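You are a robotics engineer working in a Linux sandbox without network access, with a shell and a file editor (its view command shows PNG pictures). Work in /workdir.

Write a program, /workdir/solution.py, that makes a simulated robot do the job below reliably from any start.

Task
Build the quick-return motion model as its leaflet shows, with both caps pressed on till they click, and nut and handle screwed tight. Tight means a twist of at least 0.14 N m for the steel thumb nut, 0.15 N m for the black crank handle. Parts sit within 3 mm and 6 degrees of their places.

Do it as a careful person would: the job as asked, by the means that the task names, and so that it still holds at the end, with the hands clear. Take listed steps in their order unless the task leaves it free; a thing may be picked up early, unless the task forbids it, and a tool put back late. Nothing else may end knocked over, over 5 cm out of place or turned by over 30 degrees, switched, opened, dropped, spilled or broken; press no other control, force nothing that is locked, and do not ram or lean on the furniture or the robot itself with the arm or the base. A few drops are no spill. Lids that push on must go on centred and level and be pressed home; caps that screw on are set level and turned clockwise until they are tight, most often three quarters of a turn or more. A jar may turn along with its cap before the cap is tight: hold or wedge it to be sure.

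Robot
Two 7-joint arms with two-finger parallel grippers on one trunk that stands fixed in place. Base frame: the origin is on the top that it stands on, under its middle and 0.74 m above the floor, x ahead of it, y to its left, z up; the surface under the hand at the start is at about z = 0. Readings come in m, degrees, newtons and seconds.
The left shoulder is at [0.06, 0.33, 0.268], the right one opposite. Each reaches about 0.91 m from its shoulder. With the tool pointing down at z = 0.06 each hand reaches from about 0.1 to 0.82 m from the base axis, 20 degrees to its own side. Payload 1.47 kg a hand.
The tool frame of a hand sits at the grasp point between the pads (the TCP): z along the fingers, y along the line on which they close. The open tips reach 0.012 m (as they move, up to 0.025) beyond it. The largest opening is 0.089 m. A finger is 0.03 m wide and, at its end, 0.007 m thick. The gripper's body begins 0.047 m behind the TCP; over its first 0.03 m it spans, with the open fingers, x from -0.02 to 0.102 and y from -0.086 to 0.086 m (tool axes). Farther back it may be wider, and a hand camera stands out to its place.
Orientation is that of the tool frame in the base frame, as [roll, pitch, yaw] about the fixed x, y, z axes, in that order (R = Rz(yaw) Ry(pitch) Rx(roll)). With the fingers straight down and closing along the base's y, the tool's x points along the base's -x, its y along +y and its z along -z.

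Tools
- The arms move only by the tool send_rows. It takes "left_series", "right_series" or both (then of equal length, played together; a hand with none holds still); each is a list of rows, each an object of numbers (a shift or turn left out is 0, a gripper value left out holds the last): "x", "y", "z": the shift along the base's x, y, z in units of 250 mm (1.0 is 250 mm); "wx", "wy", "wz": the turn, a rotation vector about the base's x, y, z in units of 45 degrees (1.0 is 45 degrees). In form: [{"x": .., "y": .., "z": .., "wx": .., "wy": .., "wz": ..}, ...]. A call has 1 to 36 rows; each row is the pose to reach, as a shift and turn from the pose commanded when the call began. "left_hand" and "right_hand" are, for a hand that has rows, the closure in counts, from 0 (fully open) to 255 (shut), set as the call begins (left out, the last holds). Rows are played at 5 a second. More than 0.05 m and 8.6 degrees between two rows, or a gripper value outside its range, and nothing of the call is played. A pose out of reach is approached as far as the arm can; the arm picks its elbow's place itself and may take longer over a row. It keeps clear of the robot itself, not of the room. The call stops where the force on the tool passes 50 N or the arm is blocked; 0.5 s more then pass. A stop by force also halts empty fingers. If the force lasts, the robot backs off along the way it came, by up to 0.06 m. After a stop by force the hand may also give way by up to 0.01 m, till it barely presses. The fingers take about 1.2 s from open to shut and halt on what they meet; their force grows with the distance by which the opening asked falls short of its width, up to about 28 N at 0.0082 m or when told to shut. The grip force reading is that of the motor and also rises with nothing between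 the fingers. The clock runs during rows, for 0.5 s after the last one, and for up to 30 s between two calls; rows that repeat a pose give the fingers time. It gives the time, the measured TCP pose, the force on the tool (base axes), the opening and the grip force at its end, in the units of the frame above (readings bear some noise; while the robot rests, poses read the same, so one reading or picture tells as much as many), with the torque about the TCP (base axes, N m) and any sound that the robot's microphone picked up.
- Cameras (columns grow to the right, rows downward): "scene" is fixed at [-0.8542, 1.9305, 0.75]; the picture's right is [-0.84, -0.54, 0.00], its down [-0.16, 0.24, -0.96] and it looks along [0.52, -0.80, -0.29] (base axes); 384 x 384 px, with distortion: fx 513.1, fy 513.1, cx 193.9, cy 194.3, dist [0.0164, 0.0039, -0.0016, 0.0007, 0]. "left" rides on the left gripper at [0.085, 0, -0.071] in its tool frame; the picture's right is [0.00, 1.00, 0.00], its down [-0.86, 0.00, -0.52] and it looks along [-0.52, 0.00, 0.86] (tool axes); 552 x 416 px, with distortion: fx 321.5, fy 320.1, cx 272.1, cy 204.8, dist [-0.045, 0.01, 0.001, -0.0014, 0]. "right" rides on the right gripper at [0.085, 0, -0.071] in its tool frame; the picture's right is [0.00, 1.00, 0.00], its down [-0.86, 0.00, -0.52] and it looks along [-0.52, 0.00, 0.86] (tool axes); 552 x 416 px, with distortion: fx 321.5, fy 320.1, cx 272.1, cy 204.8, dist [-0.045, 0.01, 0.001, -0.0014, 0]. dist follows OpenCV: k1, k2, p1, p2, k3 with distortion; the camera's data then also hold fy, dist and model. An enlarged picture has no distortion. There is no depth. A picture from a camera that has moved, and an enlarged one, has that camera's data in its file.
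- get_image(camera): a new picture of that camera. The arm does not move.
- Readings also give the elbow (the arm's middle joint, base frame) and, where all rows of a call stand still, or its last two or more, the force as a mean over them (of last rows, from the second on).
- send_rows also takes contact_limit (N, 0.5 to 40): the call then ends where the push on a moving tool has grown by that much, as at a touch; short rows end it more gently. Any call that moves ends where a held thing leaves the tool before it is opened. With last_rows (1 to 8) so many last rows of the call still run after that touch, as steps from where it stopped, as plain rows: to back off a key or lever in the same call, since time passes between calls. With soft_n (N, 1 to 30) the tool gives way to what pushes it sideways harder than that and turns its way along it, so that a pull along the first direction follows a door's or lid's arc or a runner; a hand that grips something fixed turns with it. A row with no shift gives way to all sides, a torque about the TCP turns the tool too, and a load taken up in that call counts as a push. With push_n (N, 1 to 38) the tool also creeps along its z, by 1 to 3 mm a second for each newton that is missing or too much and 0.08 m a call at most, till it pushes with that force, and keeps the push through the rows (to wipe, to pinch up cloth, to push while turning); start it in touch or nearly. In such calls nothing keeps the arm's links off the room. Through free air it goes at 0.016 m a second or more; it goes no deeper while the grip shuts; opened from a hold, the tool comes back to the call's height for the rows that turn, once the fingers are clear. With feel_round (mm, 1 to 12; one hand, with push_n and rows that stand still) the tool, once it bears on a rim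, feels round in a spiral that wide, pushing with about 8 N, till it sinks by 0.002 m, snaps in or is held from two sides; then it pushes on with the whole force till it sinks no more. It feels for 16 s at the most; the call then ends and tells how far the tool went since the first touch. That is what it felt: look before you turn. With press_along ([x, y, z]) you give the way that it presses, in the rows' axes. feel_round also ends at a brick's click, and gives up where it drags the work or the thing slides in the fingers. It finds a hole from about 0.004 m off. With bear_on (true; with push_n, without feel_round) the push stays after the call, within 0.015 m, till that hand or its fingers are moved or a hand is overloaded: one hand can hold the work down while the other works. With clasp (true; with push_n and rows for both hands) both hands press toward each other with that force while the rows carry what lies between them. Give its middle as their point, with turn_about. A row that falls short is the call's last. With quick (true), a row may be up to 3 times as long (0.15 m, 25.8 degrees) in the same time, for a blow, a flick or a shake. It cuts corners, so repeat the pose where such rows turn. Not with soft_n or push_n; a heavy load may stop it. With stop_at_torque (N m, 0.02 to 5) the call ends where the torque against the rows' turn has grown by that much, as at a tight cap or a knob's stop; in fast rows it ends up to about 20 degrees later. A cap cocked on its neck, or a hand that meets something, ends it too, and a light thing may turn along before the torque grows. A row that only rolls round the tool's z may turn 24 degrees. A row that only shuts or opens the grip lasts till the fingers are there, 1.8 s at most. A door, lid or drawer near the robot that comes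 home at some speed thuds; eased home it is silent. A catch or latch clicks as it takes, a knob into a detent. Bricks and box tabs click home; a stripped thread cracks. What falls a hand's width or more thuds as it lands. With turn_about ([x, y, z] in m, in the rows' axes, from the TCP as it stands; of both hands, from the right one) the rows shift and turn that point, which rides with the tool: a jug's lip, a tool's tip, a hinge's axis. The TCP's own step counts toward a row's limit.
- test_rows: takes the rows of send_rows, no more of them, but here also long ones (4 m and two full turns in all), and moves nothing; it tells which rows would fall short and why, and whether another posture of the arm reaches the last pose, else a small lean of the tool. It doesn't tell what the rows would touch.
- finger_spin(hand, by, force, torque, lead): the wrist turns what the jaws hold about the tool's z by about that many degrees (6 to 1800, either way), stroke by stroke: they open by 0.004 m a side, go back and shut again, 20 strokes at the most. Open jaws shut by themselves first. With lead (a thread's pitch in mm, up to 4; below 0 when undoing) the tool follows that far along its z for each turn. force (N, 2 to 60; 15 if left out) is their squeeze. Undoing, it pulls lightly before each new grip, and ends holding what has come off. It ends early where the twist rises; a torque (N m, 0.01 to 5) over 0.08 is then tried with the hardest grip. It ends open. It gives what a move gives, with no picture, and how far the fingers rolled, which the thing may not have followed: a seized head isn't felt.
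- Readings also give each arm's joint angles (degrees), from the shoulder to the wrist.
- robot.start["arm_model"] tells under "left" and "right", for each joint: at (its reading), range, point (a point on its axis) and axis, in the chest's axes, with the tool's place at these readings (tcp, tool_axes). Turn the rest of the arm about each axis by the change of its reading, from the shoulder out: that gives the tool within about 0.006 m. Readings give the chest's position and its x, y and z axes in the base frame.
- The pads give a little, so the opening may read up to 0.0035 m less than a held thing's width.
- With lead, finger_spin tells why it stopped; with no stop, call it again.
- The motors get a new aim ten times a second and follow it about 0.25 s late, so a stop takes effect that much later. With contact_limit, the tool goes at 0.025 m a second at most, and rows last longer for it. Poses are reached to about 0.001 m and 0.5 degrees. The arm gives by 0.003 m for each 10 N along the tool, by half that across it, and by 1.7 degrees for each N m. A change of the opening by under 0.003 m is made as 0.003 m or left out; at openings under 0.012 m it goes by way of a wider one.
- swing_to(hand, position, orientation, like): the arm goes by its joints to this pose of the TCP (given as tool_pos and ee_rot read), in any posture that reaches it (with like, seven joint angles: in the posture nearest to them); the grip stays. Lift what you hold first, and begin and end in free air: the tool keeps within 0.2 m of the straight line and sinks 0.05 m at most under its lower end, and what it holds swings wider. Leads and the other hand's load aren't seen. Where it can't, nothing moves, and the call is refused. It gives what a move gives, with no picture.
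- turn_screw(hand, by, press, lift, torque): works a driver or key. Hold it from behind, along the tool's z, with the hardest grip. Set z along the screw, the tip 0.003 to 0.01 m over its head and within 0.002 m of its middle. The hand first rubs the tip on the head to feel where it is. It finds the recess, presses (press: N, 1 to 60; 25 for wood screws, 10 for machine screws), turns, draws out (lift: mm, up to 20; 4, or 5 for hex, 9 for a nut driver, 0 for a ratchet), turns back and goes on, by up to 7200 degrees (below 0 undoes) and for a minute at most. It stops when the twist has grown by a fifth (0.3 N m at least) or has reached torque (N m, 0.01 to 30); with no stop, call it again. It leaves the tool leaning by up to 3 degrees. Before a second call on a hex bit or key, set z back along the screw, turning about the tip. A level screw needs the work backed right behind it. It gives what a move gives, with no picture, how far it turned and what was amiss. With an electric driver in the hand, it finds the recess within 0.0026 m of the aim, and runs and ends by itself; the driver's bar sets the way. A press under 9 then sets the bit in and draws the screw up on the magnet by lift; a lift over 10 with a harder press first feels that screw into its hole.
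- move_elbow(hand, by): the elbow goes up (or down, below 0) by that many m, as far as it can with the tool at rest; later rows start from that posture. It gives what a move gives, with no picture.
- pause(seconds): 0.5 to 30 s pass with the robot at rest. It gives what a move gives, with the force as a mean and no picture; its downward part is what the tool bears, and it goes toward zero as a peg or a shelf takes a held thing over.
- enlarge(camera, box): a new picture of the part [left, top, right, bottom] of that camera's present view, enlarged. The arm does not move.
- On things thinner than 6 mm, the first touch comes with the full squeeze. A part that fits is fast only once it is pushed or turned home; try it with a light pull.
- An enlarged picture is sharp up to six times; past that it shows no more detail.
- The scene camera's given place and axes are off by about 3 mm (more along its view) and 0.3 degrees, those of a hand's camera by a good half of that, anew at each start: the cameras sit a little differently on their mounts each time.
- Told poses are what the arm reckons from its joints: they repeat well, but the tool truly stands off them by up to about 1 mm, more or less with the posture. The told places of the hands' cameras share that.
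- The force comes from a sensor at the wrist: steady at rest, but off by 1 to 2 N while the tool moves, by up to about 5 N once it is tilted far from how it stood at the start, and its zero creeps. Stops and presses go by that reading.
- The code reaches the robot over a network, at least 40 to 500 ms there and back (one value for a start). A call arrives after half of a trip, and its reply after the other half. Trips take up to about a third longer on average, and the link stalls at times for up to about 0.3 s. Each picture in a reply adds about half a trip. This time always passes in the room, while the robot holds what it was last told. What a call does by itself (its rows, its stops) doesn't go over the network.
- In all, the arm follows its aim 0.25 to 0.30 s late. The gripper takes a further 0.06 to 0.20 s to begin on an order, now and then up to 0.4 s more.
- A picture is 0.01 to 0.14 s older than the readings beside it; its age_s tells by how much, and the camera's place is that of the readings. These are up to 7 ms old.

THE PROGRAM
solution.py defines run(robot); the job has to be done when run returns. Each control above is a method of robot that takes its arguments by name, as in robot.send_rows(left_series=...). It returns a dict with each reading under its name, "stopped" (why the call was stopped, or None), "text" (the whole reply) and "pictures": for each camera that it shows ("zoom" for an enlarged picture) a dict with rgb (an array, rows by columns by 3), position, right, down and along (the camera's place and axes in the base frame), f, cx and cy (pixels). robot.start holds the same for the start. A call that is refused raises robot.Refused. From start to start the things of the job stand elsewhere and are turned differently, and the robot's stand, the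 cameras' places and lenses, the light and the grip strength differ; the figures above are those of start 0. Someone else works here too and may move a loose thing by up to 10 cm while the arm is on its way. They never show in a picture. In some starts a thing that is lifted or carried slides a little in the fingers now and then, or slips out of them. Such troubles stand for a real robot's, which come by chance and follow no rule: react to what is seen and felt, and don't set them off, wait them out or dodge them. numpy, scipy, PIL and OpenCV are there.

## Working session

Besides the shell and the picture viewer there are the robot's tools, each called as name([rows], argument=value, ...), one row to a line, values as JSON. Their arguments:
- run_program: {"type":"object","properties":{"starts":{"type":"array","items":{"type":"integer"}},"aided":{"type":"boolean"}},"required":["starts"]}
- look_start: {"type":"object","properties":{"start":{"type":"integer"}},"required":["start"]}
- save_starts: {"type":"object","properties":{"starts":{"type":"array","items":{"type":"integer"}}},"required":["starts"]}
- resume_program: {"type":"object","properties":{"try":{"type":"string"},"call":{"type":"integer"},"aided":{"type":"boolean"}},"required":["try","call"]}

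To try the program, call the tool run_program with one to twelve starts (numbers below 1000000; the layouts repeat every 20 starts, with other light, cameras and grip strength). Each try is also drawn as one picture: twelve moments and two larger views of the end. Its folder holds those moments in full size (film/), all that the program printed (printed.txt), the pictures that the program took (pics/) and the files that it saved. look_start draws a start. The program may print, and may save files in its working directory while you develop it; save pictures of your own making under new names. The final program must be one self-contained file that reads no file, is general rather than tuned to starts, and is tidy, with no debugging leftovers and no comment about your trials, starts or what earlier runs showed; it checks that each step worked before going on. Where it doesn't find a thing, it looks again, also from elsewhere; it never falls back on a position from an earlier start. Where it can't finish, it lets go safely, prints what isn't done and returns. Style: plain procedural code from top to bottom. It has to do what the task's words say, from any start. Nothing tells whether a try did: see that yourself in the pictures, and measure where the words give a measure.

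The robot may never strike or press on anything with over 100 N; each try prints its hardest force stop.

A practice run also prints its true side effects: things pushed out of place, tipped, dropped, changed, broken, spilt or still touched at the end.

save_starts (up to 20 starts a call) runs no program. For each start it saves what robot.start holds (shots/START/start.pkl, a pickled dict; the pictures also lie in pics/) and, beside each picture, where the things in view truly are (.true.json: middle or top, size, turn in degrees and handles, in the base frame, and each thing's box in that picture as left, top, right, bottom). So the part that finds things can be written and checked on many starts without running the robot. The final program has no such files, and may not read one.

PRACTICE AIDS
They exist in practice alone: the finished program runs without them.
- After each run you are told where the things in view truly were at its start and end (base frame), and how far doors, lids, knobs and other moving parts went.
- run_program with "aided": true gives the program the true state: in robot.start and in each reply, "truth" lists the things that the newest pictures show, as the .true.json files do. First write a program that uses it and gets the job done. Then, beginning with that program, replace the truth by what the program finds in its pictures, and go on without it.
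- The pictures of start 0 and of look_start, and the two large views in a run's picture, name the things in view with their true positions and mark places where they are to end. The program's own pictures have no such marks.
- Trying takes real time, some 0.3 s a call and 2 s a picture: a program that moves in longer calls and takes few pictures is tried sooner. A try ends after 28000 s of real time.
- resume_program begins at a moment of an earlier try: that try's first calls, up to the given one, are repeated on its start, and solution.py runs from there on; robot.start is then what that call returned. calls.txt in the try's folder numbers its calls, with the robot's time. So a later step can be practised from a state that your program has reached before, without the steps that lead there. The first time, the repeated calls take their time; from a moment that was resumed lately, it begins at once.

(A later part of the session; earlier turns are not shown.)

```bash
cd /workdir && cat src/40_arm.py src/45_travel.py src/50_look.py
```

```text
# ---------------------------------------------------------------- the arms and the room

OPEN = 88.9
LENS = np.array([85.0, 0.0, -70.5])
SIGHT = unit([-0.517, 0.0, 0.856])
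CORNERS = np.array(list(itertools.product((False, True), repeat=3)))


def pointing_down(yaw, lean=0.0):
    """Tool axes with the camera on the side given by yaw; a positive lean turns the camera's view downward."""
    return turn(Z, yaw) @ turn(Y, -lean) @ np.diag([1.0, -1.0, -1.0])


def finger_tip(width):
    """How far the finger tips reach beyond the tool point at this opening."""
    return np.sqrt(55.0 ** 2 - (width / 2 - 9) ** 2) - 29.5


@functools.cache
def hand_boxes(width):
    """The hand as boxes (low corner, high corner) in the tool's frame; the first two are the pads."""
    tip, gap = finger_tip(width), width / 2
    finger = [[(-15.5, gap, tip - 40), (15.5, gap + 7, tip)],
              [(-8, gap + 7, tip - 42), (8, gap + 14, tip - 9)],
              [(-14, gap, tip - 55), (14, gap + 22, tip - 39)],
              [(-7, 30, -88), (7, 62 + 0.3 * width, tip - 52)]]
    boxes = [np.sort(np.array(box, float) * (1, side, 1), axis=0) for box in finger for side in (1, -1)]
    return np.array(boxes + [[(-25, -52, -80), (25, 52, -46)], [(-38, -52, -175), (38, 52, -80)],
                             [(-56, -17, -119), (-28, 17, -81)], [(76, -13, -99), (112, 13, -63)],
                             [(30, -6, -124), (80, 6, -86)]])


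def box_corners(boxes):
    return np.where(CORNERS, boxes[..., 1:, :], boxes[..., :1, :])


def box_gaps(boxes, points):
    """The distance from each point to the nearest box; negative inside one."""
    beyond = np.maximum(boxes[:, None, 0] - points, points - boxes[:, None, 1])
    return (np.linalg.norm(np.maximum(beyond, 0), axis=2) + np.minimum(beyond.max(2), 0)).min(0)


def new_hand(name, start):
    chain, chest = start["arm_model"][name], np.array(start["chest position"]) * 1000
    return Record(name=name, zero=np.array(chain["at"]), limits=np.array(chain["range"]), axes=unit(chain["axis"]),
                  points=np.array(chain["point"]) * 1000 + chest, outward=1 if name == "left" else -1,
                  home=pose(np.array(chain["tcp"]) * 1000 + chest,
                            Rotation.from_matrix(np.transpose(chain["tool_axes"])).as_matrix()),
                  focal=start["pictures"][name]["f"],
                  centre=(start["pictures"][name]["cx"], start["pictures"][name]["cy"]), load=None, tint=np.ones(3),
                  calibrated=False, bearing=False,
                  mount=pose(LENS, np.c_[Y, np.cross(SIGHT, Y), SIGHT]))


def other_hand(cell, hand):
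    return cell.hands[hand is cell.hands[0]]


def take_readings(cell, reply):
    for hand in cell.hands:
        hand.tool = pose(np.array(reply[hand.name + "_tool_pos"]) * 1000,
                         Rotation.from_euler("xyz", reply[hand.name + "_ee_rot"], degrees=True).as_matrix())
        hand.joints = np.array(reply[hand.name + "_joint angles"])
        hand.width = reply[hand.name + "_gripper_width"] * 1000
        hand.force = np.array(reply[hand.name + "_contact_force"])
        hand.moment = np.array(reply[hand.name + "_moment"])
    cell.heard += str(reply.get("heard", ""))
    return reply


def arm_chain(hand, joints):
    """The tool's pose, and a point on and the direction of each joint's axis."""
    links = np.tile(np.eye(4), (7, 1, 1))
    links[:, :3, :3] = turn(hand.axes, joints - hand.zero)
    links[:, :3, 3] = hand.points - np.einsum("kij,kj->ki", links[:, :3, :3], hand.points)
    links = np.array(list(itertools.accumulate(links, np.matmul)))
    return (links[-1] @ hand.home, np.einsum("kij,kj->ki", links[:, :3, :3], hand.points) + links[:, :3, 3],
            np.einsum("kij,kj->ki", links[:, :3, :3], hand.axes))


def posture(hand, goal, twist=0.0, near=None, slack=6.0):
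    """Joint angles that reach the goal with the upper arm twisted as given, slack within their limits, or None."""
    if near is None:
        bearing = -hand.outward * heading(place(goal, (0, 0, -247)) - hand.points[0])
        roll = bearing + hand.outward * heading(goal[:3, 0] - goal[:3, 2] * goal[2, 0])
        near = np.array([bearing - 0.8 * twist, 0, twist, 110, 0, 70, roll])
    joints, moving = np.array(near, float), [0, 1, 3, 4, 5, 6]
    for _ in range(16):
        tool, points, axes = arm_chain(hand, joints)
        miss = np.append(goal[:3, 3] - tool[:3, 3], 300 * cv2.Rodrigues(goal[:3, :3] @ tool[:3, :3].T)[0])
        if np.linalg.norm(miss) < 0.3:
            joints = (joints + 180) % 360 - 180
            room = np.minimum(joints - hand.limits[:, 0], hand.limits[:, 1] - joints)
            return joints if room.min() > slack else None
        effect = np.vstack([np.einsum("kij,kj->ik", cross_matrix(axes), tool[:3, 3] - points), 300 * axes.T])[:, moving]
        step = np.degrees(np.linalg.solve(effect.T @ effect + 60 * np.eye(6), effect.T @ miss))
        joints[moving] += step / max(1, np.abs(step).max() / 25)
    return None


def arm_balls(hand, joints):
    """Centres and radii of balls that fill the arm from the shoulder to the gripper, and the tool's pose."""
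    tool, points, _ = arm_chain(hand, joints)
    spine = np.array([points[1], points[2], points[3], points[4], points[6], place(tool, (0, 0, -110))])
    centres, index, _ = spread(spine[:-1], spine[1:], 40)
    return centres, np.array([85.0, 80.0, 80.0, 60.0, 52.0])[index], tool


def hand_points(hand, tool, width):
    """Corners of the hand and points of what it holds."""
    points = box_corners(hand_boxes(round(width))).reshape(-1, 3)
    if hand.load is not None:
        points = np.vstack([points, place(hand.in_hand, hand.load.kind.cloud[::25])])
    return place(tool, points)


def room_gap(cell, hand, joints, width):
    """How far the arm stays from the table, the walls, the shelf, the mast, the leaflet and the other arm's base."""
    centres, radii, tool = arm_balls(hand, joints)
    extras = hand_points(hand, tool, width)
    points, sizes = np.vstack([centres, extras]), np.r_[radii, np.zeros(len(extras))]
    fixtures = np.array([[(735, -2e3, -9), (2e3, 2e3, 2e3)], [(-2e3, -2e3, -9), (2e3, cell.wall, 2e3)],
                         [(490, -2e3, 640), (2e3, 2e3, 2e3)], [(-110, -50, -9), (55, 50, 85)],
                         [(-110, -30, 85), (75, 30, 130)], [(-220, -25, 130), (10, 25, 900)]])
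    leaflet = np.array([[(0, -cell.leaflet_reach, 0), (150, cell.leaflet_reach, 300)]])
    gaps = np.minimum(box_gaps(fixtures, points),
                      box_gaps(leaflet, place(inverse(cell.leaflet @ pose(axes=turn(Y, LEAFLET_LEAN))), points)))
    feet = np.array([arm.points[0] * (1, 1, 0) + (0, 0, z) for arm in cell.hands for z in range(20, 280, 40)])
    own = np.linalg.norm(points[len(centres) - 4:, None] - feet, axis=2).min(1) - 52 - sizes[len(centres) - 4:]
    shoulder = np.linalg.norm(points - other_hand(cell, hand).points[0], axis=1) - 120
    return min((np.minimum(gaps, shoulder) - sizes).min(), own.min(), (centres[:, 2] - radii).min() - 20)


def arms_gap(hand, joints, other, other_joints):
    """How far the two arms, and what they hold, stay from each other."""
    balls = []
    for arm, angles in ((hand, joints), (other, other_joints)):
        centres, radii, tool = arm_balls(arm, angles)
        extras = hand_points(arm, tool, arm.width)[::3]
        balls.append((np.vstack([centres, extras]), np.r_[radii, np.full(len(extras), 12.0)]))
    (mine, my_radii), (theirs, their_radii) = balls
    return (np.linalg.norm(mine[:, None] - theirs, axis=2) - my_radii[:, None] - their_radii).min()


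def reach(cell, hand, goal, width, margin=6.0, spare=0.0):
    """Joint angles for the goal that keep the margin from the room and let the wrist turn by spare, or None."""
    if np.linalg.norm(place(goal, (0, 0, -247)) - hand.points[0]) > 720:
        return None
    other = other_hand(cell, hand)
    close = np.linalg.norm(goal[:3, 3] - hand.tool[:3, 3]) < 160 and turn_size(goal[:3, :3] @ hand.tool[:3, :3].T) < 25
    for twist in [None] * int(close) + [0, 35, -35, 70, -70]:
        joints = posture(hand, goal, near=hand.joints) if twist is None else posture(hand, goal, twist)
        if joints is not None and abs(joints[6]) < 171 - spare and room_gap(cell, hand, joints, width) > margin \
                and not (other.bearing and arms_gap(hand, joints, other, other.joints) < 28):
            return joints
    return None


def rows_along(poses, origin):
    """Poses as rows of send_rows: shifts and turns from the origin."""
    rows = []
    for frame in poses:
        shift = (frame[:3, 3] - origin[:3, 3]) / 250
        rotation = Rotation.from_matrix(frame[:3, :3] @ origin[:3, :3].T).as_rotvec(degrees=True) / 45
        rows.append(dict(zip(("x", "y", "z", "wx", "wy", "wz"), map(float, np.r_[shift, rotation]))))
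    return rows


def between(first, last, share):
    rotation = Rotation.from_matrix(last[:3, :3] @ first[:3, :3].T).as_rotvec()
    return pose(first[:3, 3] + share * (last[:3, 3] - first[:3, 3]),
                Rotation.from_rotvec(share * rotation).as_matrix() @ first[:3, :3])


def move(cell, hand, goal, step=30.0, width=None, rest=0, **options):
    """Moves the tool in a straight line, step mm a row; the fingers go to the width as it starts."""
    origin = hand.tool
    count = max(np.linalg.norm(goal[:3, 3] - origin[:3, 3]) / step, turn_size(goal[:3, :3] @ origin[:3, :3].T) / min(step, 7))
    count = int(np.clip(np.ceil(count), 1, 36 - rest))
    rows = rows_along([between(origin, goal, (i + 1) / count) for i in range(count)] + [goal] * rest, origin)
    if width is not None:
        options[hand.name + "_hand"] = int(np.clip(round(255 * (1 - width / OPEN)), 0, 255))
    return take_readings(cell, cell.robot.send_rows(**{hand.name + "_series": rows}, **options))


def set_fingers(cell, hand, width):
    return move(cell, hand, hand.tool, width=width)


def swing(cell, hand, goal, joints):
    angles = Rotation.from_matrix(goal[:3, :3]).as_euler("xyz", degrees=True)
    return take_readings(cell, cell.robot.swing_to(hand=hand.name, position=(goal[:3, 3] / 1000).tolist(),
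                                                   orientation=angles.tolist(), like=joints.tolist()))
# ---------------------------------------------------------------- getting about

CRUISE = 110.0
PARKING = ((400, 340, 320), (350, 500, 320), (220, 620, 320), (330, 340, 440), (60, 700, 330), (470, 400, 420))


def standing(cell):
    """The things whose place is known and that no hand holds."""
    return [thing for thing in cell.things if thing.pose is not None and all(thing is not h.load for h in cell.hands)]


def surroundings(things, near=None):
    """What a hand must not touch, all or near a point: points on the things, and the boards as slabs."""
    points = np.vstack([np.zeros((0, 3))] + [place(thing.pose, thing.kind.cloud) for thing in things])
    return Record(points=points if near is None else points[np.linalg.norm(points - near, axis=1) < 190],
                  slabs=[(inverse(thing.pose), thing.kind.slab[None]) for thing in things if thing.kind.slab is not None])


def boxes_gap(around, frame, boxes):
    """How far boxes in the frame stay from the table and the surroundings; 10 stands for more."""
    corners = place(frame, box_corners(boxes).reshape(-1, 3))
    gap = min([10.0, corners[:, 2].min()] + [box_gaps(slab, place(back, corners)).min() for back, slab in around.slabs])
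    points = place(inverse(frame), around.points[around.points[:, 2] > corners[:, 2].min() - gap])
    for group in (boxes[:6], boxes[6:]):
        if gap > 0 and len(group):
            near = points[((points > group[:, 0].min(0) - gap) & (points < group[:, 1].max(0) + gap)).all(1)]
            gap = min(gap, box_gaps(group, near).min(initial=gap))
    return gap


def hand_gap(around, tool, width, margin=0.0):
    """How far the hand stays from the surroundings when it is grown sideways by the margin."""
    return boxes_gap(around, tool, hand_boxes(round(width)) + np.array([[-margin, -margin, 0], [margin, margin, 0]]))


def is_free(around, hand, tool, margin):
    """Whether the hand and what it holds keep the margin from the surroundings."""
    if hand.load is not None:
        frame, kind = tool @ hand.in_hand, hand.load.kind
        lowest = place(frame, kind.cloud[::10])[:, 2].min()
        points = place(inverse(frame), around.points[around.points[:, 2] > lowest - margin])
        if lowest < BOARD_TOP + margin or inside(kind.model.bodies, points, 2.9).any():
            return False
    return hand_gap(around, tool, hand.width) > margin


def steps_between(first, last):
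    count = 2 + int(np.abs((last - first) * (1, 1, 1, 1, 0.5, 0.5, 0.5)).max() / 3)
    return np.linspace(first, last, count + 1)[1:]


def way_is_clear(cell, hand, around, first, last):
    """Whether the arm can go by its joints from one posture to the other."""
    margin = min(4.0, room_gap(cell, hand, first, hand.width) - 1)
    for joints in steps_between(first, last):
        tool = arm_chain(hand, joints)[0]
        if room_gap(cell, hand, joints, hand.width) < margin or \
                (hand_points(hand, tool, hand.width)[:, 2].min() < 80 and not is_free(around, hand, tool, 3)):
            return False
    return True


def raised(hand, tool, level):
    return shifted(tool, Z * max(0.0, level - hand_points(hand, tool, hand.width)[:, 2].min()))


def routes(cell, hand, goal, joints):
    """Clear ways to the goal, the most direct first, as lists of (tool pose, joint angles)."""
    around = surroundings(standing(cell))
    middle = (hand.tool[:3, 3] + goal[:3, 3]) / 2
    stations = [pose((x, y, z), pointing_down(yaw)) for x, y, z in ((370, middle[1], 260), (380, 260 * hand.outward, 380))
                for yaw in (0, 70, -70)]
    for vias in [[]] + [via for level in (CRUISE, 200) for via in ([raised(hand, hand.tool, level)],
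                        [raised(hand, goal, level)], [raised(hand, hand.tool, level), raised(hand, goal, level)])] + \
            [[raised(hand, hand.tool, 160), station, raised(hand, goal, 160)] for station in stations]:
        way = [(via, reach(cell, hand, via, hand.width)) for via in vias] + [(goal, joints)]
        postures = [hand.joints] + [angles for _, angles in way]
        if all(angles is not None for angles in postures) and \
                all(way_is_clear(cell, hand, around, a, b) for a, b in zip(postures, postures[1:])):
            yield way


def postures_along(hand, way):
    stops = [hand.joints] + [joints for _, joints in way]
    return [joints for a, b in zip(stops, stops[1:]) for joints in steps_between(a, b)[::-2]]


def make_room(cell, hand, postures):
    """Parks the other arm if it is in the way of these postures; tells whether they are free."""
    other = other_hand(cell, hand)

    def gap(other_joints):
        return min(arms_gap(hand, joints, other, other_joints) for joints in postures)

    if other.bearing or gap(other.joints) > 25:
        return gap(other.joints) > 12
    goals = [pose((x, y * other.outward, z), pointing_down(heading((x - 60, (y - 330) * other.outward))))
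             for x, y, z in PARKING]
    stops = [(goal, reach(cell, other, goal, other.width, margin=20)) for goal in goals]
    stops = [(min(gap(joints), 70), goal, joints) for goal, joints in stops if joints is not None]
    for room, goal, joints in sorted(stops, key=lambda stop: -stop[0]):
        for way in routes(cell, other, goal, joints) if room > 25 else ():
            if min(arms_gap(other, angles, hand, hand.joints) for angles in postures_along(other, way)) > \
                    min(15, arms_gap(other, other.joints, hand, hand.joints) - 3) and follow(cell, other, way):
                return True
    return False


def follow(cell, hand, way):
    for goal, joints in way:
        try:
            if swing(cell, hand, goal, joints)["stopped"]:
                return False
        except cell.robot.Refused:
            return False
    return np.linalg.norm(hand.tool[:3, 3] - way[-1][0][:3, 3]) < 5


def travel(cell, hand, goal, joints=None):
    """Takes the tool to the goal through free air; tells whether it got there."""
    joints = reach(cell, hand, goal, hand.width) if joints is None else joints
    if joints is not None:
        for way in routes(cell, hand, goal, joints):
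            began = hand.joints
            if make_room(cell, hand, postures_along(hand, way)) and follow(cell, hand, way):
                return True
            if np.abs(hand.joints - began).max() > 1:
                break
    return False




# ---------------------------------------------------------------- taking pictures

PICTURE = np.array([552.0, 416.0])
FINGER_FRAME = pose(axes=np.c_[X, -Z, Y])


def camera_of(hand, tool):
    """The pose of the hand's camera when the tool has the given pose."""
    return tool @ hand.mount


@functools.cache
def finger_model(width):
    """The ends of the fingers, with their outline only, in the frame FINGER_FRAME of the tool."""
    bodies, tip = [], finger_tip(width)
    for side in (1, -1):
        for breadth, short, radius, inner, outer in ((29.4, 1.45, 2.8, 0, 1.93), (32, 0.3, 4, 1.93, 6.83)):
            low, high = sorted(side * (width / 2 + depth) for depth in (inner, outer))
            bodies.append(solid(rectangle(breadth, 40, radius), [(0, low), (0, high)], "black", (0, 20 + short - tip)))
    model = shape(bodies, 1.0)
    model.length[model.edge[:, 1] > 24 - tip] = 0
    model.crease[:] = False
    return model


def blank_out(view, points, grow):
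    """Marks the outline of a convex thing as not showing the scene."""
    pixels, depth = project(view, points)
    if (depth > 20).sum() > 2:
        hull = cv2.convexHull(np.clip(pixels[depth > 20], -2e4, 2e4).astype(np.int32))
        cv2.fillConvexPoly(view.free, hull, 0)
        cv2.polylines(view.free, [hull], True, 0, int(2 * grow * view.focal / np.median(depth[depth > 20])) + 1)


def blank_out_robot(cell, hand, view):
    """Marks what the arms, the hands and the mast hide."""
    ring = np.c_[arc((0, 0), 1, 0, 330, 12), np.zeros(12)]
    for box in hand_boxes(round(hand.width))[:8]:
        blank_out(view, place(hand.tool, box_corners(box)), 1.0)
    if hand.load is not None:
        for body in hand.load.kind.model.bodies:
            rings = [np.c_[body.at + body.corners + grow * body.mitre, np.full(len(body.corners), z)]
                     for grow, z in body.profile]
            blank_out(view, place(hand.tool @ hand.in_hand, np.vstack(rings)), 1.5)
    for arm in cell.hands:
        foot = arm.points[0] * (1, 1, 0)
        blank_out(view, np.vstack([foot + 64 * ring] + [foot + 55 * ring + z * Z for z in range(10, 280, 30)]), 1)
    other = other_hand(cell, hand)
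    for box in hand_boxes(round(other.width)):
        blank_out(view, place(other.tool, box_corners(box)), 4)
    blank_out(view, box_corners(np.array([(-110, -52, 0), (70, 52, 130)], float)), 1)


def enlargement(cell, hand, low, high):
    picture = cell.robot.enlarge(camera=hand.name, box=[*map(float, low), *map(float, high)])["pictures"]["zoom"]
    return make_view(picture["rgb"], camera_of(hand, hand.tool), picture["f"], (picture["cx"], picture["cy"]))


def whole_view(hand, tool):
    return make_view(np.zeros((416, 552), np.uint8), camera_of(hand, tool), hand.focal, hand.centre)


def joined(tiles):
    """Enlargements of one camera's view as one picture, with their exposures matched."""
    first, extent = tiles[0], np.round(tiles[0].centre - tiles[-1].centre).astype(int) + tiles[0].rgb.shape[1::-1]
    total, weight = np.zeros((*extent[::-1], 3), np.float32), np.zeros(extent[::-1], np.float32)
    for tile in tiles:
        ratio = first.focal / tile.focal
        shift = np.c_[ratio * np.eye(2), first.centre - ratio * tile.centre]
        fade = cv2.distanceTransform(np.pad(np.ones(tile.rgb.shape[:2], np.uint8), 1), cv2.DIST_L1, 3)[1:-1, 1:-1]
        rgb = cv2.warpAffine(tile.rgb.astype(np.float32), shift, extent.tolist(), flags=cv2.INTER_CUBIC,
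                             borderMode=cv2.BORDER_REPLICATE)
        fade = cv2.warpAffine(np.minimum(fade, 20), shift, extent.tolist())
        both = (fade > 2) & (weight > 2)
        if both.any():
            rgb *= np.median(total[both][:, 1] / weight[both] / (rgb[both][:, 1] + 0.5))
        total += rgb * fade[..., None]
        weight += fade
    rgb = total / np.maximum(weight, 1e-3)[..., None]
    return make_view(rgb * 128 / np.median(rgb[..., 1]), first.camera, first.focal, first.centre, np.uint8(weight > 0))


def photograph(cell, hand, points, margin, detail):
    """A picture of the points and a margin round them, with at least so many pixels to the millimetre."""
    pixels, depth = project(whole_view(hand, hand.tool), points)
    rim = margin * hand.focal / depth[:, None]
    low, high = np.clip((pixels - rim).min(0), 0, PICTURE - 20), np.clip((pixels + rim).max(0), 20, PICTURE)
    share = np.clip(min(((high - low) / PICTURE).max(), hand.focal / depth.mean() / detail), 1 / 6, 1)
    size, lap = PICTURE * share, 24 * share
    counts = np.maximum(np.ceil((high - low - lap) / (size - lap) - 0.12), 1).astype(int)
    span = np.minimum(counts * (size - lap) + lap, PICTURE)
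    low = np.clip((low + high - span) / 2, 0, PICTURE - span)
    spots = [np.linspace(first, first + extent, count) for first, extent, count in zip(low, span - size, counts)]
    view = joined([enlargement(cell, hand, corner, corner + size) for corner in np.array(list(itertools.product(*spots)))])
    view.rgb, view.distance = np.float16(view.rgb / hand.tint), depth.mean()
    view.free = cv2.erode(view.free, np.ones((7, 7)), borderValue=0)
    return view


def look(cell, hand, points, margin, detail):
    """A picture of points on the table."""
    view = photograph(cell, hand, points, margin, detail)
    blank_out_robot(cell, hand, view)
    return view


def calibrate(hand, view):
    """Learns from a picture of the table and the open fingers how the camera sits and what tint it has."""
    fingers, nominal = finger_model(OPEN), hand.mount
    own = make_view(view.rgb, nominal, view.focal, view.centre, view.free)
    seen = refine(fingers, FINGER_FRAME, [own], (6, 4, 2, 1), prior=belief(FINGER_FRAME, (5, 5, 5), (0.1, 0.1, 0.1)))
    seen = refine(fingers, seen, [own], (0.5, 0.3, 0.2), prior=belief(FINGER_FRAME, (3, 3, 3), (0.5, 0.5, 0.5)))
    hand.mount = FINGER_FRAME @ inverse(seen) @ nominal
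    colours = view.rgb[:len(view.rgb) * 3 // 5:8, ::8].reshape(-1, 3).astype(float) + 5
    warmth = colours[:, 0] / colours[:, 2]
    grey = colours[(warmth > np.percentile(warmth, 55)) & (warmth < np.percentile(warmth, 90))]
    hand.tint = np.median(grey / grey[:, 1:2], axis=0) / (1.02, 1.0, 0.97)
    view.rgb, view.camera, hand.calibrated = np.float16(view.rgb / hand.tint), camera_of(hand, hand.tool), True
```

```bash
cd /workdir && cat src/55_stock.py src/60_grasp.py
```

```text
# ---------------------------------------------------------------- knowing where things are

PARTS = (WHEEL, ARM, RAM, DOUBLE_ARROW, CURVED_ARROW, PIN, BLOCK, RAIL, RAIL, LINK, HANDLE, CAP, CAP, NUT)
SURE = 0.33


def new_cell(robot):
    cell = Record(robot=robot, hands=[new_hand(name, robot.start) for name in ("left", "right")], wall=-450.0,
                  leaflet=pose((515, 0, 0)), leaflet_reach=700.0, middle=0.0, heard="",
                  board=Record(kind=BOARD, pose=None, placed=False),
                  things=[Record(kind=kind, pose=None, placed=False) for kind in PARTS])
    cell.things.append(cell.board)
    take_readings(cell, robot.start)
    centres, radii, _ = arm_balls(cell.hands[1], cell.hands[1].joints)
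    cell.wall = min(cell.wall, (centres[:, 1] - radii).min() - 12)
    return cell


def middle_of(thing):
    return place(thing.pose, thing.kind.model.centre)


def holder_of(cell, thing):
    return next((hand for hand in cell.hands if hand.load is thing), None)


def viewpoint(target, yaw, slant, distance, aim=8.0):
    """The tool's pose for seeing the target from the side given by yaw, aim degrees above the picture's middle."""
    axes = pointing_down(yaw, 31 - aim - slant)
    return pose(target + distance * turn(Z, yaw) @ turn(Y, slant) @ Z - axes @ LENS, axes)


def overview(cell, hand, x, y, yaw=0.0):
    """A list with a picture of the table round a point, or an empty one if the hand can't get there."""
    if not travel(cell, hand, viewpoint(np.array([x, y, 0]), yaw, 0, 420, 0)):
        return []
    view = photograph(cell, hand, place(pose((x, y, 0), turn(Z, yaw)), [(-230, -200, 0), (210, 200, 0)]), 0, 2.2)
    if not hand.calibrated:
        calibrate(hand, view)
    blank_out_robot(cell, hand, view)
    return [view]


def overviews(cell, spots):
    views = []
    for x, y, yaw in spots:
        for hand in sorted(cell.hands, key=lambda hand: -y * hand.outward):
            picture = overview(cell, hand, x, y, yaw)
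            views += picture
            if picture:
                break
    return views


def on_table(cell, points):
    """Which points lie where a loose part can be: not under the leaflet, the walls or the robot's feet."""
    local = place(inverse(cell.leaflet), points)
    feet = np.min([np.linalg.norm((points - hand.points[0])[:, :2], axis=1) for hand in cell.hands], axis=0)
    return (((local[:, 0] < -7) | (np.abs(local[:, 1]) > cell.leaflet_reach)) & (points[:, 0] > -100) & (feet > 62)
            & (points[:, 0] < 725) & (points[:, 1] > cell.wall) & (points[:, 1] < cell.middle + 750))


def move_board(cell, frame):
    """Takes a new pose for the motion board; what has been put on it goes along."""
    for thing in cell.things:
        if thing.placed:
            thing.pose = frame @ inverse(cell.board.pose) @ thing.pose
    cell.board.pose = frame


def find_board(cell, views):
    found = candidates([], BOARD, views, lambda points: (points[:, 0] > 120) & (points[:, 0] < 560), 3)
    if found and found[0].fit.score > 0.25:
        move_board(cell, found[0].pose)
    return bool(found) and found[0].fit.score > 0.25


def take_stock(cell):
    """Looks over the table and finds the boards, the leaflet and, roughly, the parts."""
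    views = []
    for x, yaw, offsets in ((380, 0, (-330, 330, -110, 110)), (320, 25, (-220, 220, 0))):
        views += overviews(cell, [(x, y, yaw) for y in offsets])
        if find_board(cell, views):
            break
    else:
        return False
    cell.middle = cell.board.pose[1, 3]
    cell.wall = cell.middle - 630
    views += overviews(cell, [(380, y, 0) for y in cell.middle + np.array([-400, 400]) if abs(y) > 430]
                       + [(290, cell.middle + y, 0) for y in (-430, 430, -190, 190)])
    explain(views, cell.board)
    for side in (-1, 1):
        found = candidates([], TRAY, views, lambda points: (points[:, 0] > 200) & (points[:, 0] < 500)
                           & ((points[:, 1] - cell.middle) * side > 170), 4)
        if found and found[0].fit.score > 0.25:
            for thing in [found[0]] + fittings_of(found[0], views):
                cell.things.append(thing)
                explain(views, thing)
    cell.leaflet, cell.leaflet_reach = find_leaflet(views, cell.middle), LEAFLET_WIDTH / 2 + 25

    def region(points):
        return (on_table(cell, points) & (points[:, 0] > 120) & (points[:, 0] < 590)
                & (np.abs(points[:, 1] - cell.middle) < 600) & (floor_under(standing(cell), points) < BOARD_TOP))

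    for least in (0.45, 0.38):
        for kind, parts in itertools.groupby([thing for thing in cell.things if thing.pose is None], lambda thing: thing.kind):
            for thing, lead in zip(parts, leads(cell, kind, views, region)):
                if min(lead.fit.score, support(kind.model, lead.pose, views).score) > least:
                    thing.pose = lead.pose
                    explain(views, thing)
    for thing in cell.things:
        if thing.pose is None and not follow_leads(cell, thing, views, region):
            locate(cell, thing)
    return True


def leads(cell, kind, views, region):
    """The likeliest poses of such a thing, each at another place."""
    found = []
    for lead in candidates(standing(cell), kind, views, region, 8):
        if lead.fit.score > 0.12 and all(np.linalg.norm(middle_of(lead) - middle_of(other)) > 12 for other in found):
            found.append(lead)
    return found


def in_sight(thing, views):
    points = place(thing.pose, thing.kind.cloud[::20])
    return [view for view in views if sample(view.free, project(view, points)[0]).mean() > 0.1]


def account_for_others(cell, sought, views):
    """Fits the other known things to the views, and takes those that are borne out off the search."""
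    for thing in standing(cell):
        near = in_sight(thing, views) if thing is not sought else []
        if near and not thing.kind.fixed and not thing.placed:
            frame = refine(thing.kind.model, thing.pose, near, (3, 1.5, 0.7), prior=belief(thing.pose, (3, 3, 2), (3, 3, 5)))
            if support(thing.kind.model, frame, near).score < SURE:
                continue
            thing.pose = frame
        if near:
            explain(near, thing)


def share_in_view(hand, tool, points):
    """The share of the points that the camera sees past the fingers and the held part."""
    points = place(inverse(tool), points)
    pixels = project(whole_view(hand, np.eye(4)), points)[0]
    rays = (points + np.linspace(0, 0.7, 20)[:, None, None] * (hand.mount[:3, 3] - points)).reshape(-1, 3)
    gaps = box_gaps(hand_boxes(round(hand.width))[:8], rays)
    if hand.load is not None:
        gaps = np.minimum(gaps, box_gaps(hand.load.kind.model.bounds[None], place(inverse(hand.in_hand), rays)))
    return ((gaps.reshape(20, -1).min(0) > 2) & (pixels > 8).all(1) & (pixels < PICTURE - 8).all(1)).mean()


def two_views(cell, options, points, margin, detail):
    """Pictures of the points from two sides, taken from the best of the options: rows of (merit, hand, tool pose)."""
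    centre, views = points.mean(0), []
    around = surroundings(standing(cell), centre)
    while options and len(views) < 2:
        _, hand, stop = options.pop(int(np.argmax([option[0] for option in options])))
        joints = reach(cell, hand, stop, hand.width) if is_free(around, hand, shifted(stop, -6 * Z), 4) else None
        if joints is not None and travel(cell, hand, stop, joints):
            views.append(look(cell, hand, points, margin, detail))
            spreads = [angle_between(camera_of(other, tool)[:3, 3] - centre, views[-1].camera[:3, 3] - centre)
                       for _, other, tool in options]
            options = [(merit + min(spread, 30) / 40 - 0.3 * (other is not hand), other, tool)
                       for spread, (merit, other, tool) in zip(spreads, options) if spread > 12]
    return views


def close_views(cell, points, margin, detail):
    """Pictures of the points from above and from a slant."""
    centre, options = (points.min(0) + points.max(0)) / 2, []
    for hand, yaw, slant, distance in itertools.product(cell.hands, range(-150, 151, 30), (2, 18, 34), (210, 280)):
        away = centre - hand.points[0]
        if np.linalg.norm(away) < 850:
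            for aim in (8, 24):
                stop = viewpoint(centre, heading(away) + yaw, slant, distance, aim)
                options.append((2 * share_in_view(hand, stop, points[::1 + len(points) // 16]) - (hand.load is not None)
                                - abs(yaw) / 400 - slant / 200 - distance / 300 - aim / 100 - np.linalg.norm(away) / 1000,
                                hand, stop))
    return two_views(cell, options, points, margin, detail)


def inspect(cell, thing):
    """Looks closely at the place where the part is thought to be; tells whether it is there."""
    kind, centre = thing.kind, middle_of(thing)
    views = close_views(cell, place(thing.pose, kind.cloud[::10]), 32, 3.5)
    if not views:
        return False
    account_for_others(cell, thing, views)
    found = candidates(standing(cell), kind, views, lambda points: np.linalg.norm((points - centre)[:, :2], axis=1) < 30, 6)
    best = max(found + [fitted(standing(cell), kind, thing.pose, views[0], views, 20)], key=lambda lead: lead.fit.score)
    if best.fit.score > SURE:
        thing.pose = best_twin(kind, best.pose, views)
    return best.fit.score > SURE


def follow_leads(cell, thing, views, region):
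    """Inspects the places where the views suggest that the part is; tells whether it was at one of them."""
    for lead in leads(cell, thing.kind, views, region)[:4]:
        thing.pose = lead.pose
        if inspect(cell, thing):
            explain(views, thing)
            return True
    thing.pose = None
    return False


def locate(cell, thing):
    """Measures where a loose part is; looks ever more widely if it isn't where it was last seen."""
    last = thing.pose
    if last is not None and inspect(cell, thing):
        return True
    x, y = (380, cell.middle) if last is None else place(last, thing.kind.model.centre)[:2]
    for spots in ([(np.clip(x + 30, 270, 480), y, 0)],
                  [(380, cell.middle + y, 0) for y in (-400, -140, 140, 400)],
                  [(x, cell.middle + y, yaw) for x, yaw in ((290, 30), (500, -30)) for y in (-420, -210, 0, 250, 520)]):
        views, thing.pose = overviews(cell, spots), None
        account_for_others(cell, thing, views)
        if follow_leads(cell, thing, views, functools.partial(on_table, cell)):
            return True
    return False


# ---------------------------------------------------------------- choosing grasps

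HOVER, RELEASE = 45.0, 6.0
OPENINGS = ((18, 3.0, 0.0), (11, 1.5, 0.5), (7, 0.3, 1.3))


def tilt_of(frame):
    """How far a thing leans from upright."""
    return angle_between(frame[:3, 2], Z)


def lean_of(tool):
    """How far the tool leans from pointing down."""
    return 180 - tilt_of(tool)


def grasps_of(kind):
    """Ways to hold such a thing: the tool's poses in its frame, the widths between the pads and the costs."""
    if kind.grasps is None:
        offsets = np.array(list(itertools.product((0, -5, 5, -9, 9), [0], (0.5, 1.5, 2.5, 3.5, 4.5, 6, 8, 11, 14))))
        frames, widths, costs = [], [], []
        for face, side, pitch in itertools.product(kind.grips, (0, 180), range(0, 360, 15)):
            axes = pointing_down(side, pitch)
            spots = (face.spots @ axes)[None] + offsets[:, None] * (1, 1, -1)
            cover = (ramp(np.abs(spots[..., 0]), 15.7, 13.7) * ramp(spots[..., 2], -0.7, -2.7)).mean(1)
            for offset, share in zip(offsets[cover > 0.25], cover[cover > 0.25]):
                frames.append(face.frame @ pose(axes @ (-offset[0], 0, offset[2] - finger_tip(face.width)), axes))
                widths.append(face.width)
                costs.append(face.cost + 2 * (1 - share) + abs(offset[0]) / 15 + abs(offset[2] - 7) / 30)
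        kind.grasps = np.array(frames), np.array(widths), np.array(costs)
    return kind.grasps


def reach_checker(cell):
    """A test of whether a hand can take a pose, which remembers its answers for poses that are nearly the same."""
    known = {}

    def can_reach(hand, tool, width, spare=0.0):
        key = (hand.name, spare, *np.round(tool[:3, 3] / 25), *np.round(tool[:3, :2].ravel() * 8))
        if key not in known:
            known[key] = all(reach(cell, hand, tool @ pose((0, 0, -back)), width, spare=spare) is not None
                             for back in (0, HOVER))
        return known[key]

    return can_reach


def wrist_cost(hand, tool):
    """How awkward the tool's direction is for the arm."""
    outward = unit((tool[:3, 3] - hand.points[0]) * (1, 1, 0))
    far = np.linalg.norm(place(tool, (0, 0, -247)) - hand.points[0])
    return angle_between(tool[:3, 0] * (1, 1, 0), outward) / 250 + lean_of(tool) / 40 + max(far - 480, 0) / 300


def seating(hand, kind, in_hand, width, seat, around, can_reach):
    """The best way to bring a part that is held like this to its seat, or None.

    It tells how the part is turned (alike) and how far above the seat the fingers have to let go (short).
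    """
    if seat.steadied and hand.name != "right":
        return None
    tools = [seat.pose @ alike @ inverse(in_hand) for alike in kind.alike]
    best = None
    for cost, number in sorted((wrist_cost(hand, tool), i) for i, tool in enumerate(tools) if lean_of(tool) < seat.lean):
        if best is not None and best.cost < cost + 0.2:
            break
        short = bisect.bisect(range(seat.short + 1), False,
                              key=lambda rise: hand_gap(around, shifted(tools[number], rise * Z), width + RELEASE, 0.3) > 0.7)
        if short <= seat.short and (best is None or cost + 0.2 * short < best.cost) and \
                can_reach(hand, tools[number], width + RELEASE, seat.spare):
            best = Record(cost=cost + 0.2 * short, alike=kind.alike[number], short=short)
    return best


def free_spot(cell, thing):
    """The point on the table or a parts board, near the motion board, that has the most room for the thing."""
    others = [other for other in standing(cell) if other is not thing]
    points = np.array(list(itertools.product(range(230, 461, 10), cell.middle + np.arange(-430, 431, 10), [0])), float)
    points[:, 2] = floor_under(others, points)
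    clutter = np.vstack([surroundings(others).points, place(cell.leaflet, np.linspace(-240, 240, 50)[:, None] * Y)])
    room = cKDTree(clutter[:, :2]).query(points[:, :2])[0] - (thing.kind.model.radius - 15)
    merit = np.minimum(room, 60) - np.abs(points[:, 1] - cell.middle) / 25 - np.abs(points[:, 0] - 370) / 15
    spans = np.array([np.linalg.norm((points - hand.points[0])[:, :2], axis=1) for hand in cell.hands])
    return points[np.argmax(merit - 1000 * ((points[:, 2] > TRAY_TOP) | (spans.max(0) > 720) | (spans.min(0) < 250)))]


def laying(hand, kind, in_hand, width, tilt, spot, around, can_reach):
    """The best way to put a part that is held like this down on the spot so that it comes to rest at the tilt."""
    outward, ways = unit((spot - hand.points[0]) * (1, 1, 0)), []
    for lean in range(-45, 66, 5):
        axes = pointing_down(0, lean) @ in_hand[:3, :3]
        off = abs(angle_between(axes[:, 2], Z) - tilt)
        if off < 26:
            tool = pose(-pointing_down(0, lean) @ place(in_hand, kind.model.centre), pointing_down(0, lean))
            part = place(tool @ in_hand, kind.cloud)[:, 2].min()
            fingers = place(tool, box_corners(hand_boxes(round(width))))[..., 2].min() + 1.6 * abs(np.sin(np.radians(2 * lean)))
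            fall = max(0.0, part - fingers + 1)
            for yaw in heading(outward) + np.arange(-150, 151, 30) if fall < 6 else ():
                turned = pose(spot + Z * (fall - part), turn(Z, yaw)) @ tool
                awkward = angle_between((turned @ in_hand)[:3, 2], -outward) / 120 if tilt else 0
                ways.append(Record(cost=off / 20 + fall / 3 + awkward + wrist_cost(hand, turned), tool=turned))
    return next((way for way in sorted(ways, key=lambda way: way.cost)[:25]
                 if hand_gap(around, shifted(way.tool, 4 * Z), width + 12, 2) > 1.5 and can_reach(hand, way.tool, width + 12)),
                None)


def opening_for(thing, frame, width, around, tier):
    """Whether the hand can come in and close on the thing with the opening and the margin of the tier."""
    extra, margin, _ = OPENINGS[tier]
    own, tool = place(inverse(frame), thing.kind.cloud), thing.pose @ frame
    return (hand_gap(around, tool, width) > 1.2
            and all(hand_gap(around, tool @ pose((0, 0, -back)), width + extra, margin) > 1.2 for back in (0, 15, 35))
            and box_gaps(hand_boxes(round(width + 2)), own).min() > 0.2)


def choose_grasp(cell, thing, usable, purpose, can_reach):
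    """The cheapest grasp among the usable ones; purpose(hand, in_hand, width) gives what comes of it, or None."""
    frames, widths, costs = grasps_of(thing.kind)
    tools = thing.pose @ frames
    numbers = np.flatnonzero(usable & (tools[:, 2, 2] < -0.35) & (np.abs(tools[:, 2, 1]) < 0.72))
    around = surroundings([other for other in standing(cell) if other is not thing], middle_of(thing))
    options = sorted((costs[i] + wrist_cost(hand, tools[i]), i, side) for i in numbers
                     for side, hand in enumerate(cell.hands)
                     if hand.load is None and np.linalg.norm(tools[i, :3, 3] - hand.points[0]) < 820)
    best, least, sequels = None, 0.0, {}
    for cost, i, side in options:
        if best is not None and cost + least > best.cost - 0.1:
            break
        hand, in_hand = cell.hands[side], inverse(frames[i])
        key = (side, *np.round(in_hand[:3, 0 if thing.kind.spins else 2:].ravel(), 2))
        if sequels.get(key, True) is None or not opening_for(thing, frames[i], widths[i], around, len(OPENINGS) - 1):
            continue
        extra, _, penalty = next(OPENINGS[tier] for tier in range(len(OPENINGS))
                                 if opening_for(thing, frames[i], widths[i], around, tier))
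        if (best is None or cost + penalty + least < best.cost) and can_reach(hand, tools[i], widths[i] + extra):
            sequel = sequels[key] = sequels.get(key) or purpose(hand, in_hand, widths[i])
            if sequel is not None and (best is None or cost + penalty + sequel.cost < best.cost):
                least = 0.5 * sequel.cost
                best = Record(cost=cost + penalty + sequel.cost, hand=hand, frame=frames[i], width=widths[i],
                              opening=widths[i] + extra)
    return best


def next_rest(kind, frame):
    """The tilt at which to put a part down that can't go to its seat as it lies."""
    tilt = min(tilt_of(frame), 180 - tilt_of(frame)) if kind.flips else tilt_of(frame)
    return 90 if tilt > 125 or (kind is PIN and tilt > 45) else 0


def plan_pick(cell, thing, seat):
    """A grasp that lets the part go to its seat, or else one that lets it be put down in a better way."""
    kind, can_reach = thing.kind, reach_checker(cell)
    others = [other for other in standing(cell) if other is not thing]
    frames = grasps_of(kind)[0]
    upright = np.abs(frames[:, 2, 2]) if kind.flips else -frames[:, 2, 2]
    around = surroundings(others, seat.pose[:3, 3])
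    plan = choose_grasp(cell, thing, upright > np.cos(np.radians(seat.lean)),
                        lambda hand, in_hand, width: seating(hand, kind, in_hand, width, seat, around, can_reach), can_reach)
    if plan is None:
        spot, tilt = free_spot(cell, thing), next_rest(kind, thing.pose)
        around = surroundings(others, spot)
        pitch = np.degrees(np.arccos(np.clip(upright, -1, 1)))
        plan = choose_grasp(cell, thing, np.abs(pitch - tilt) < 91,
                            lambda hand, in_hand, width: laying(hand, kind, in_hand, width, tilt, spot, around, can_reach),
                            can_reach)
    return plan
```

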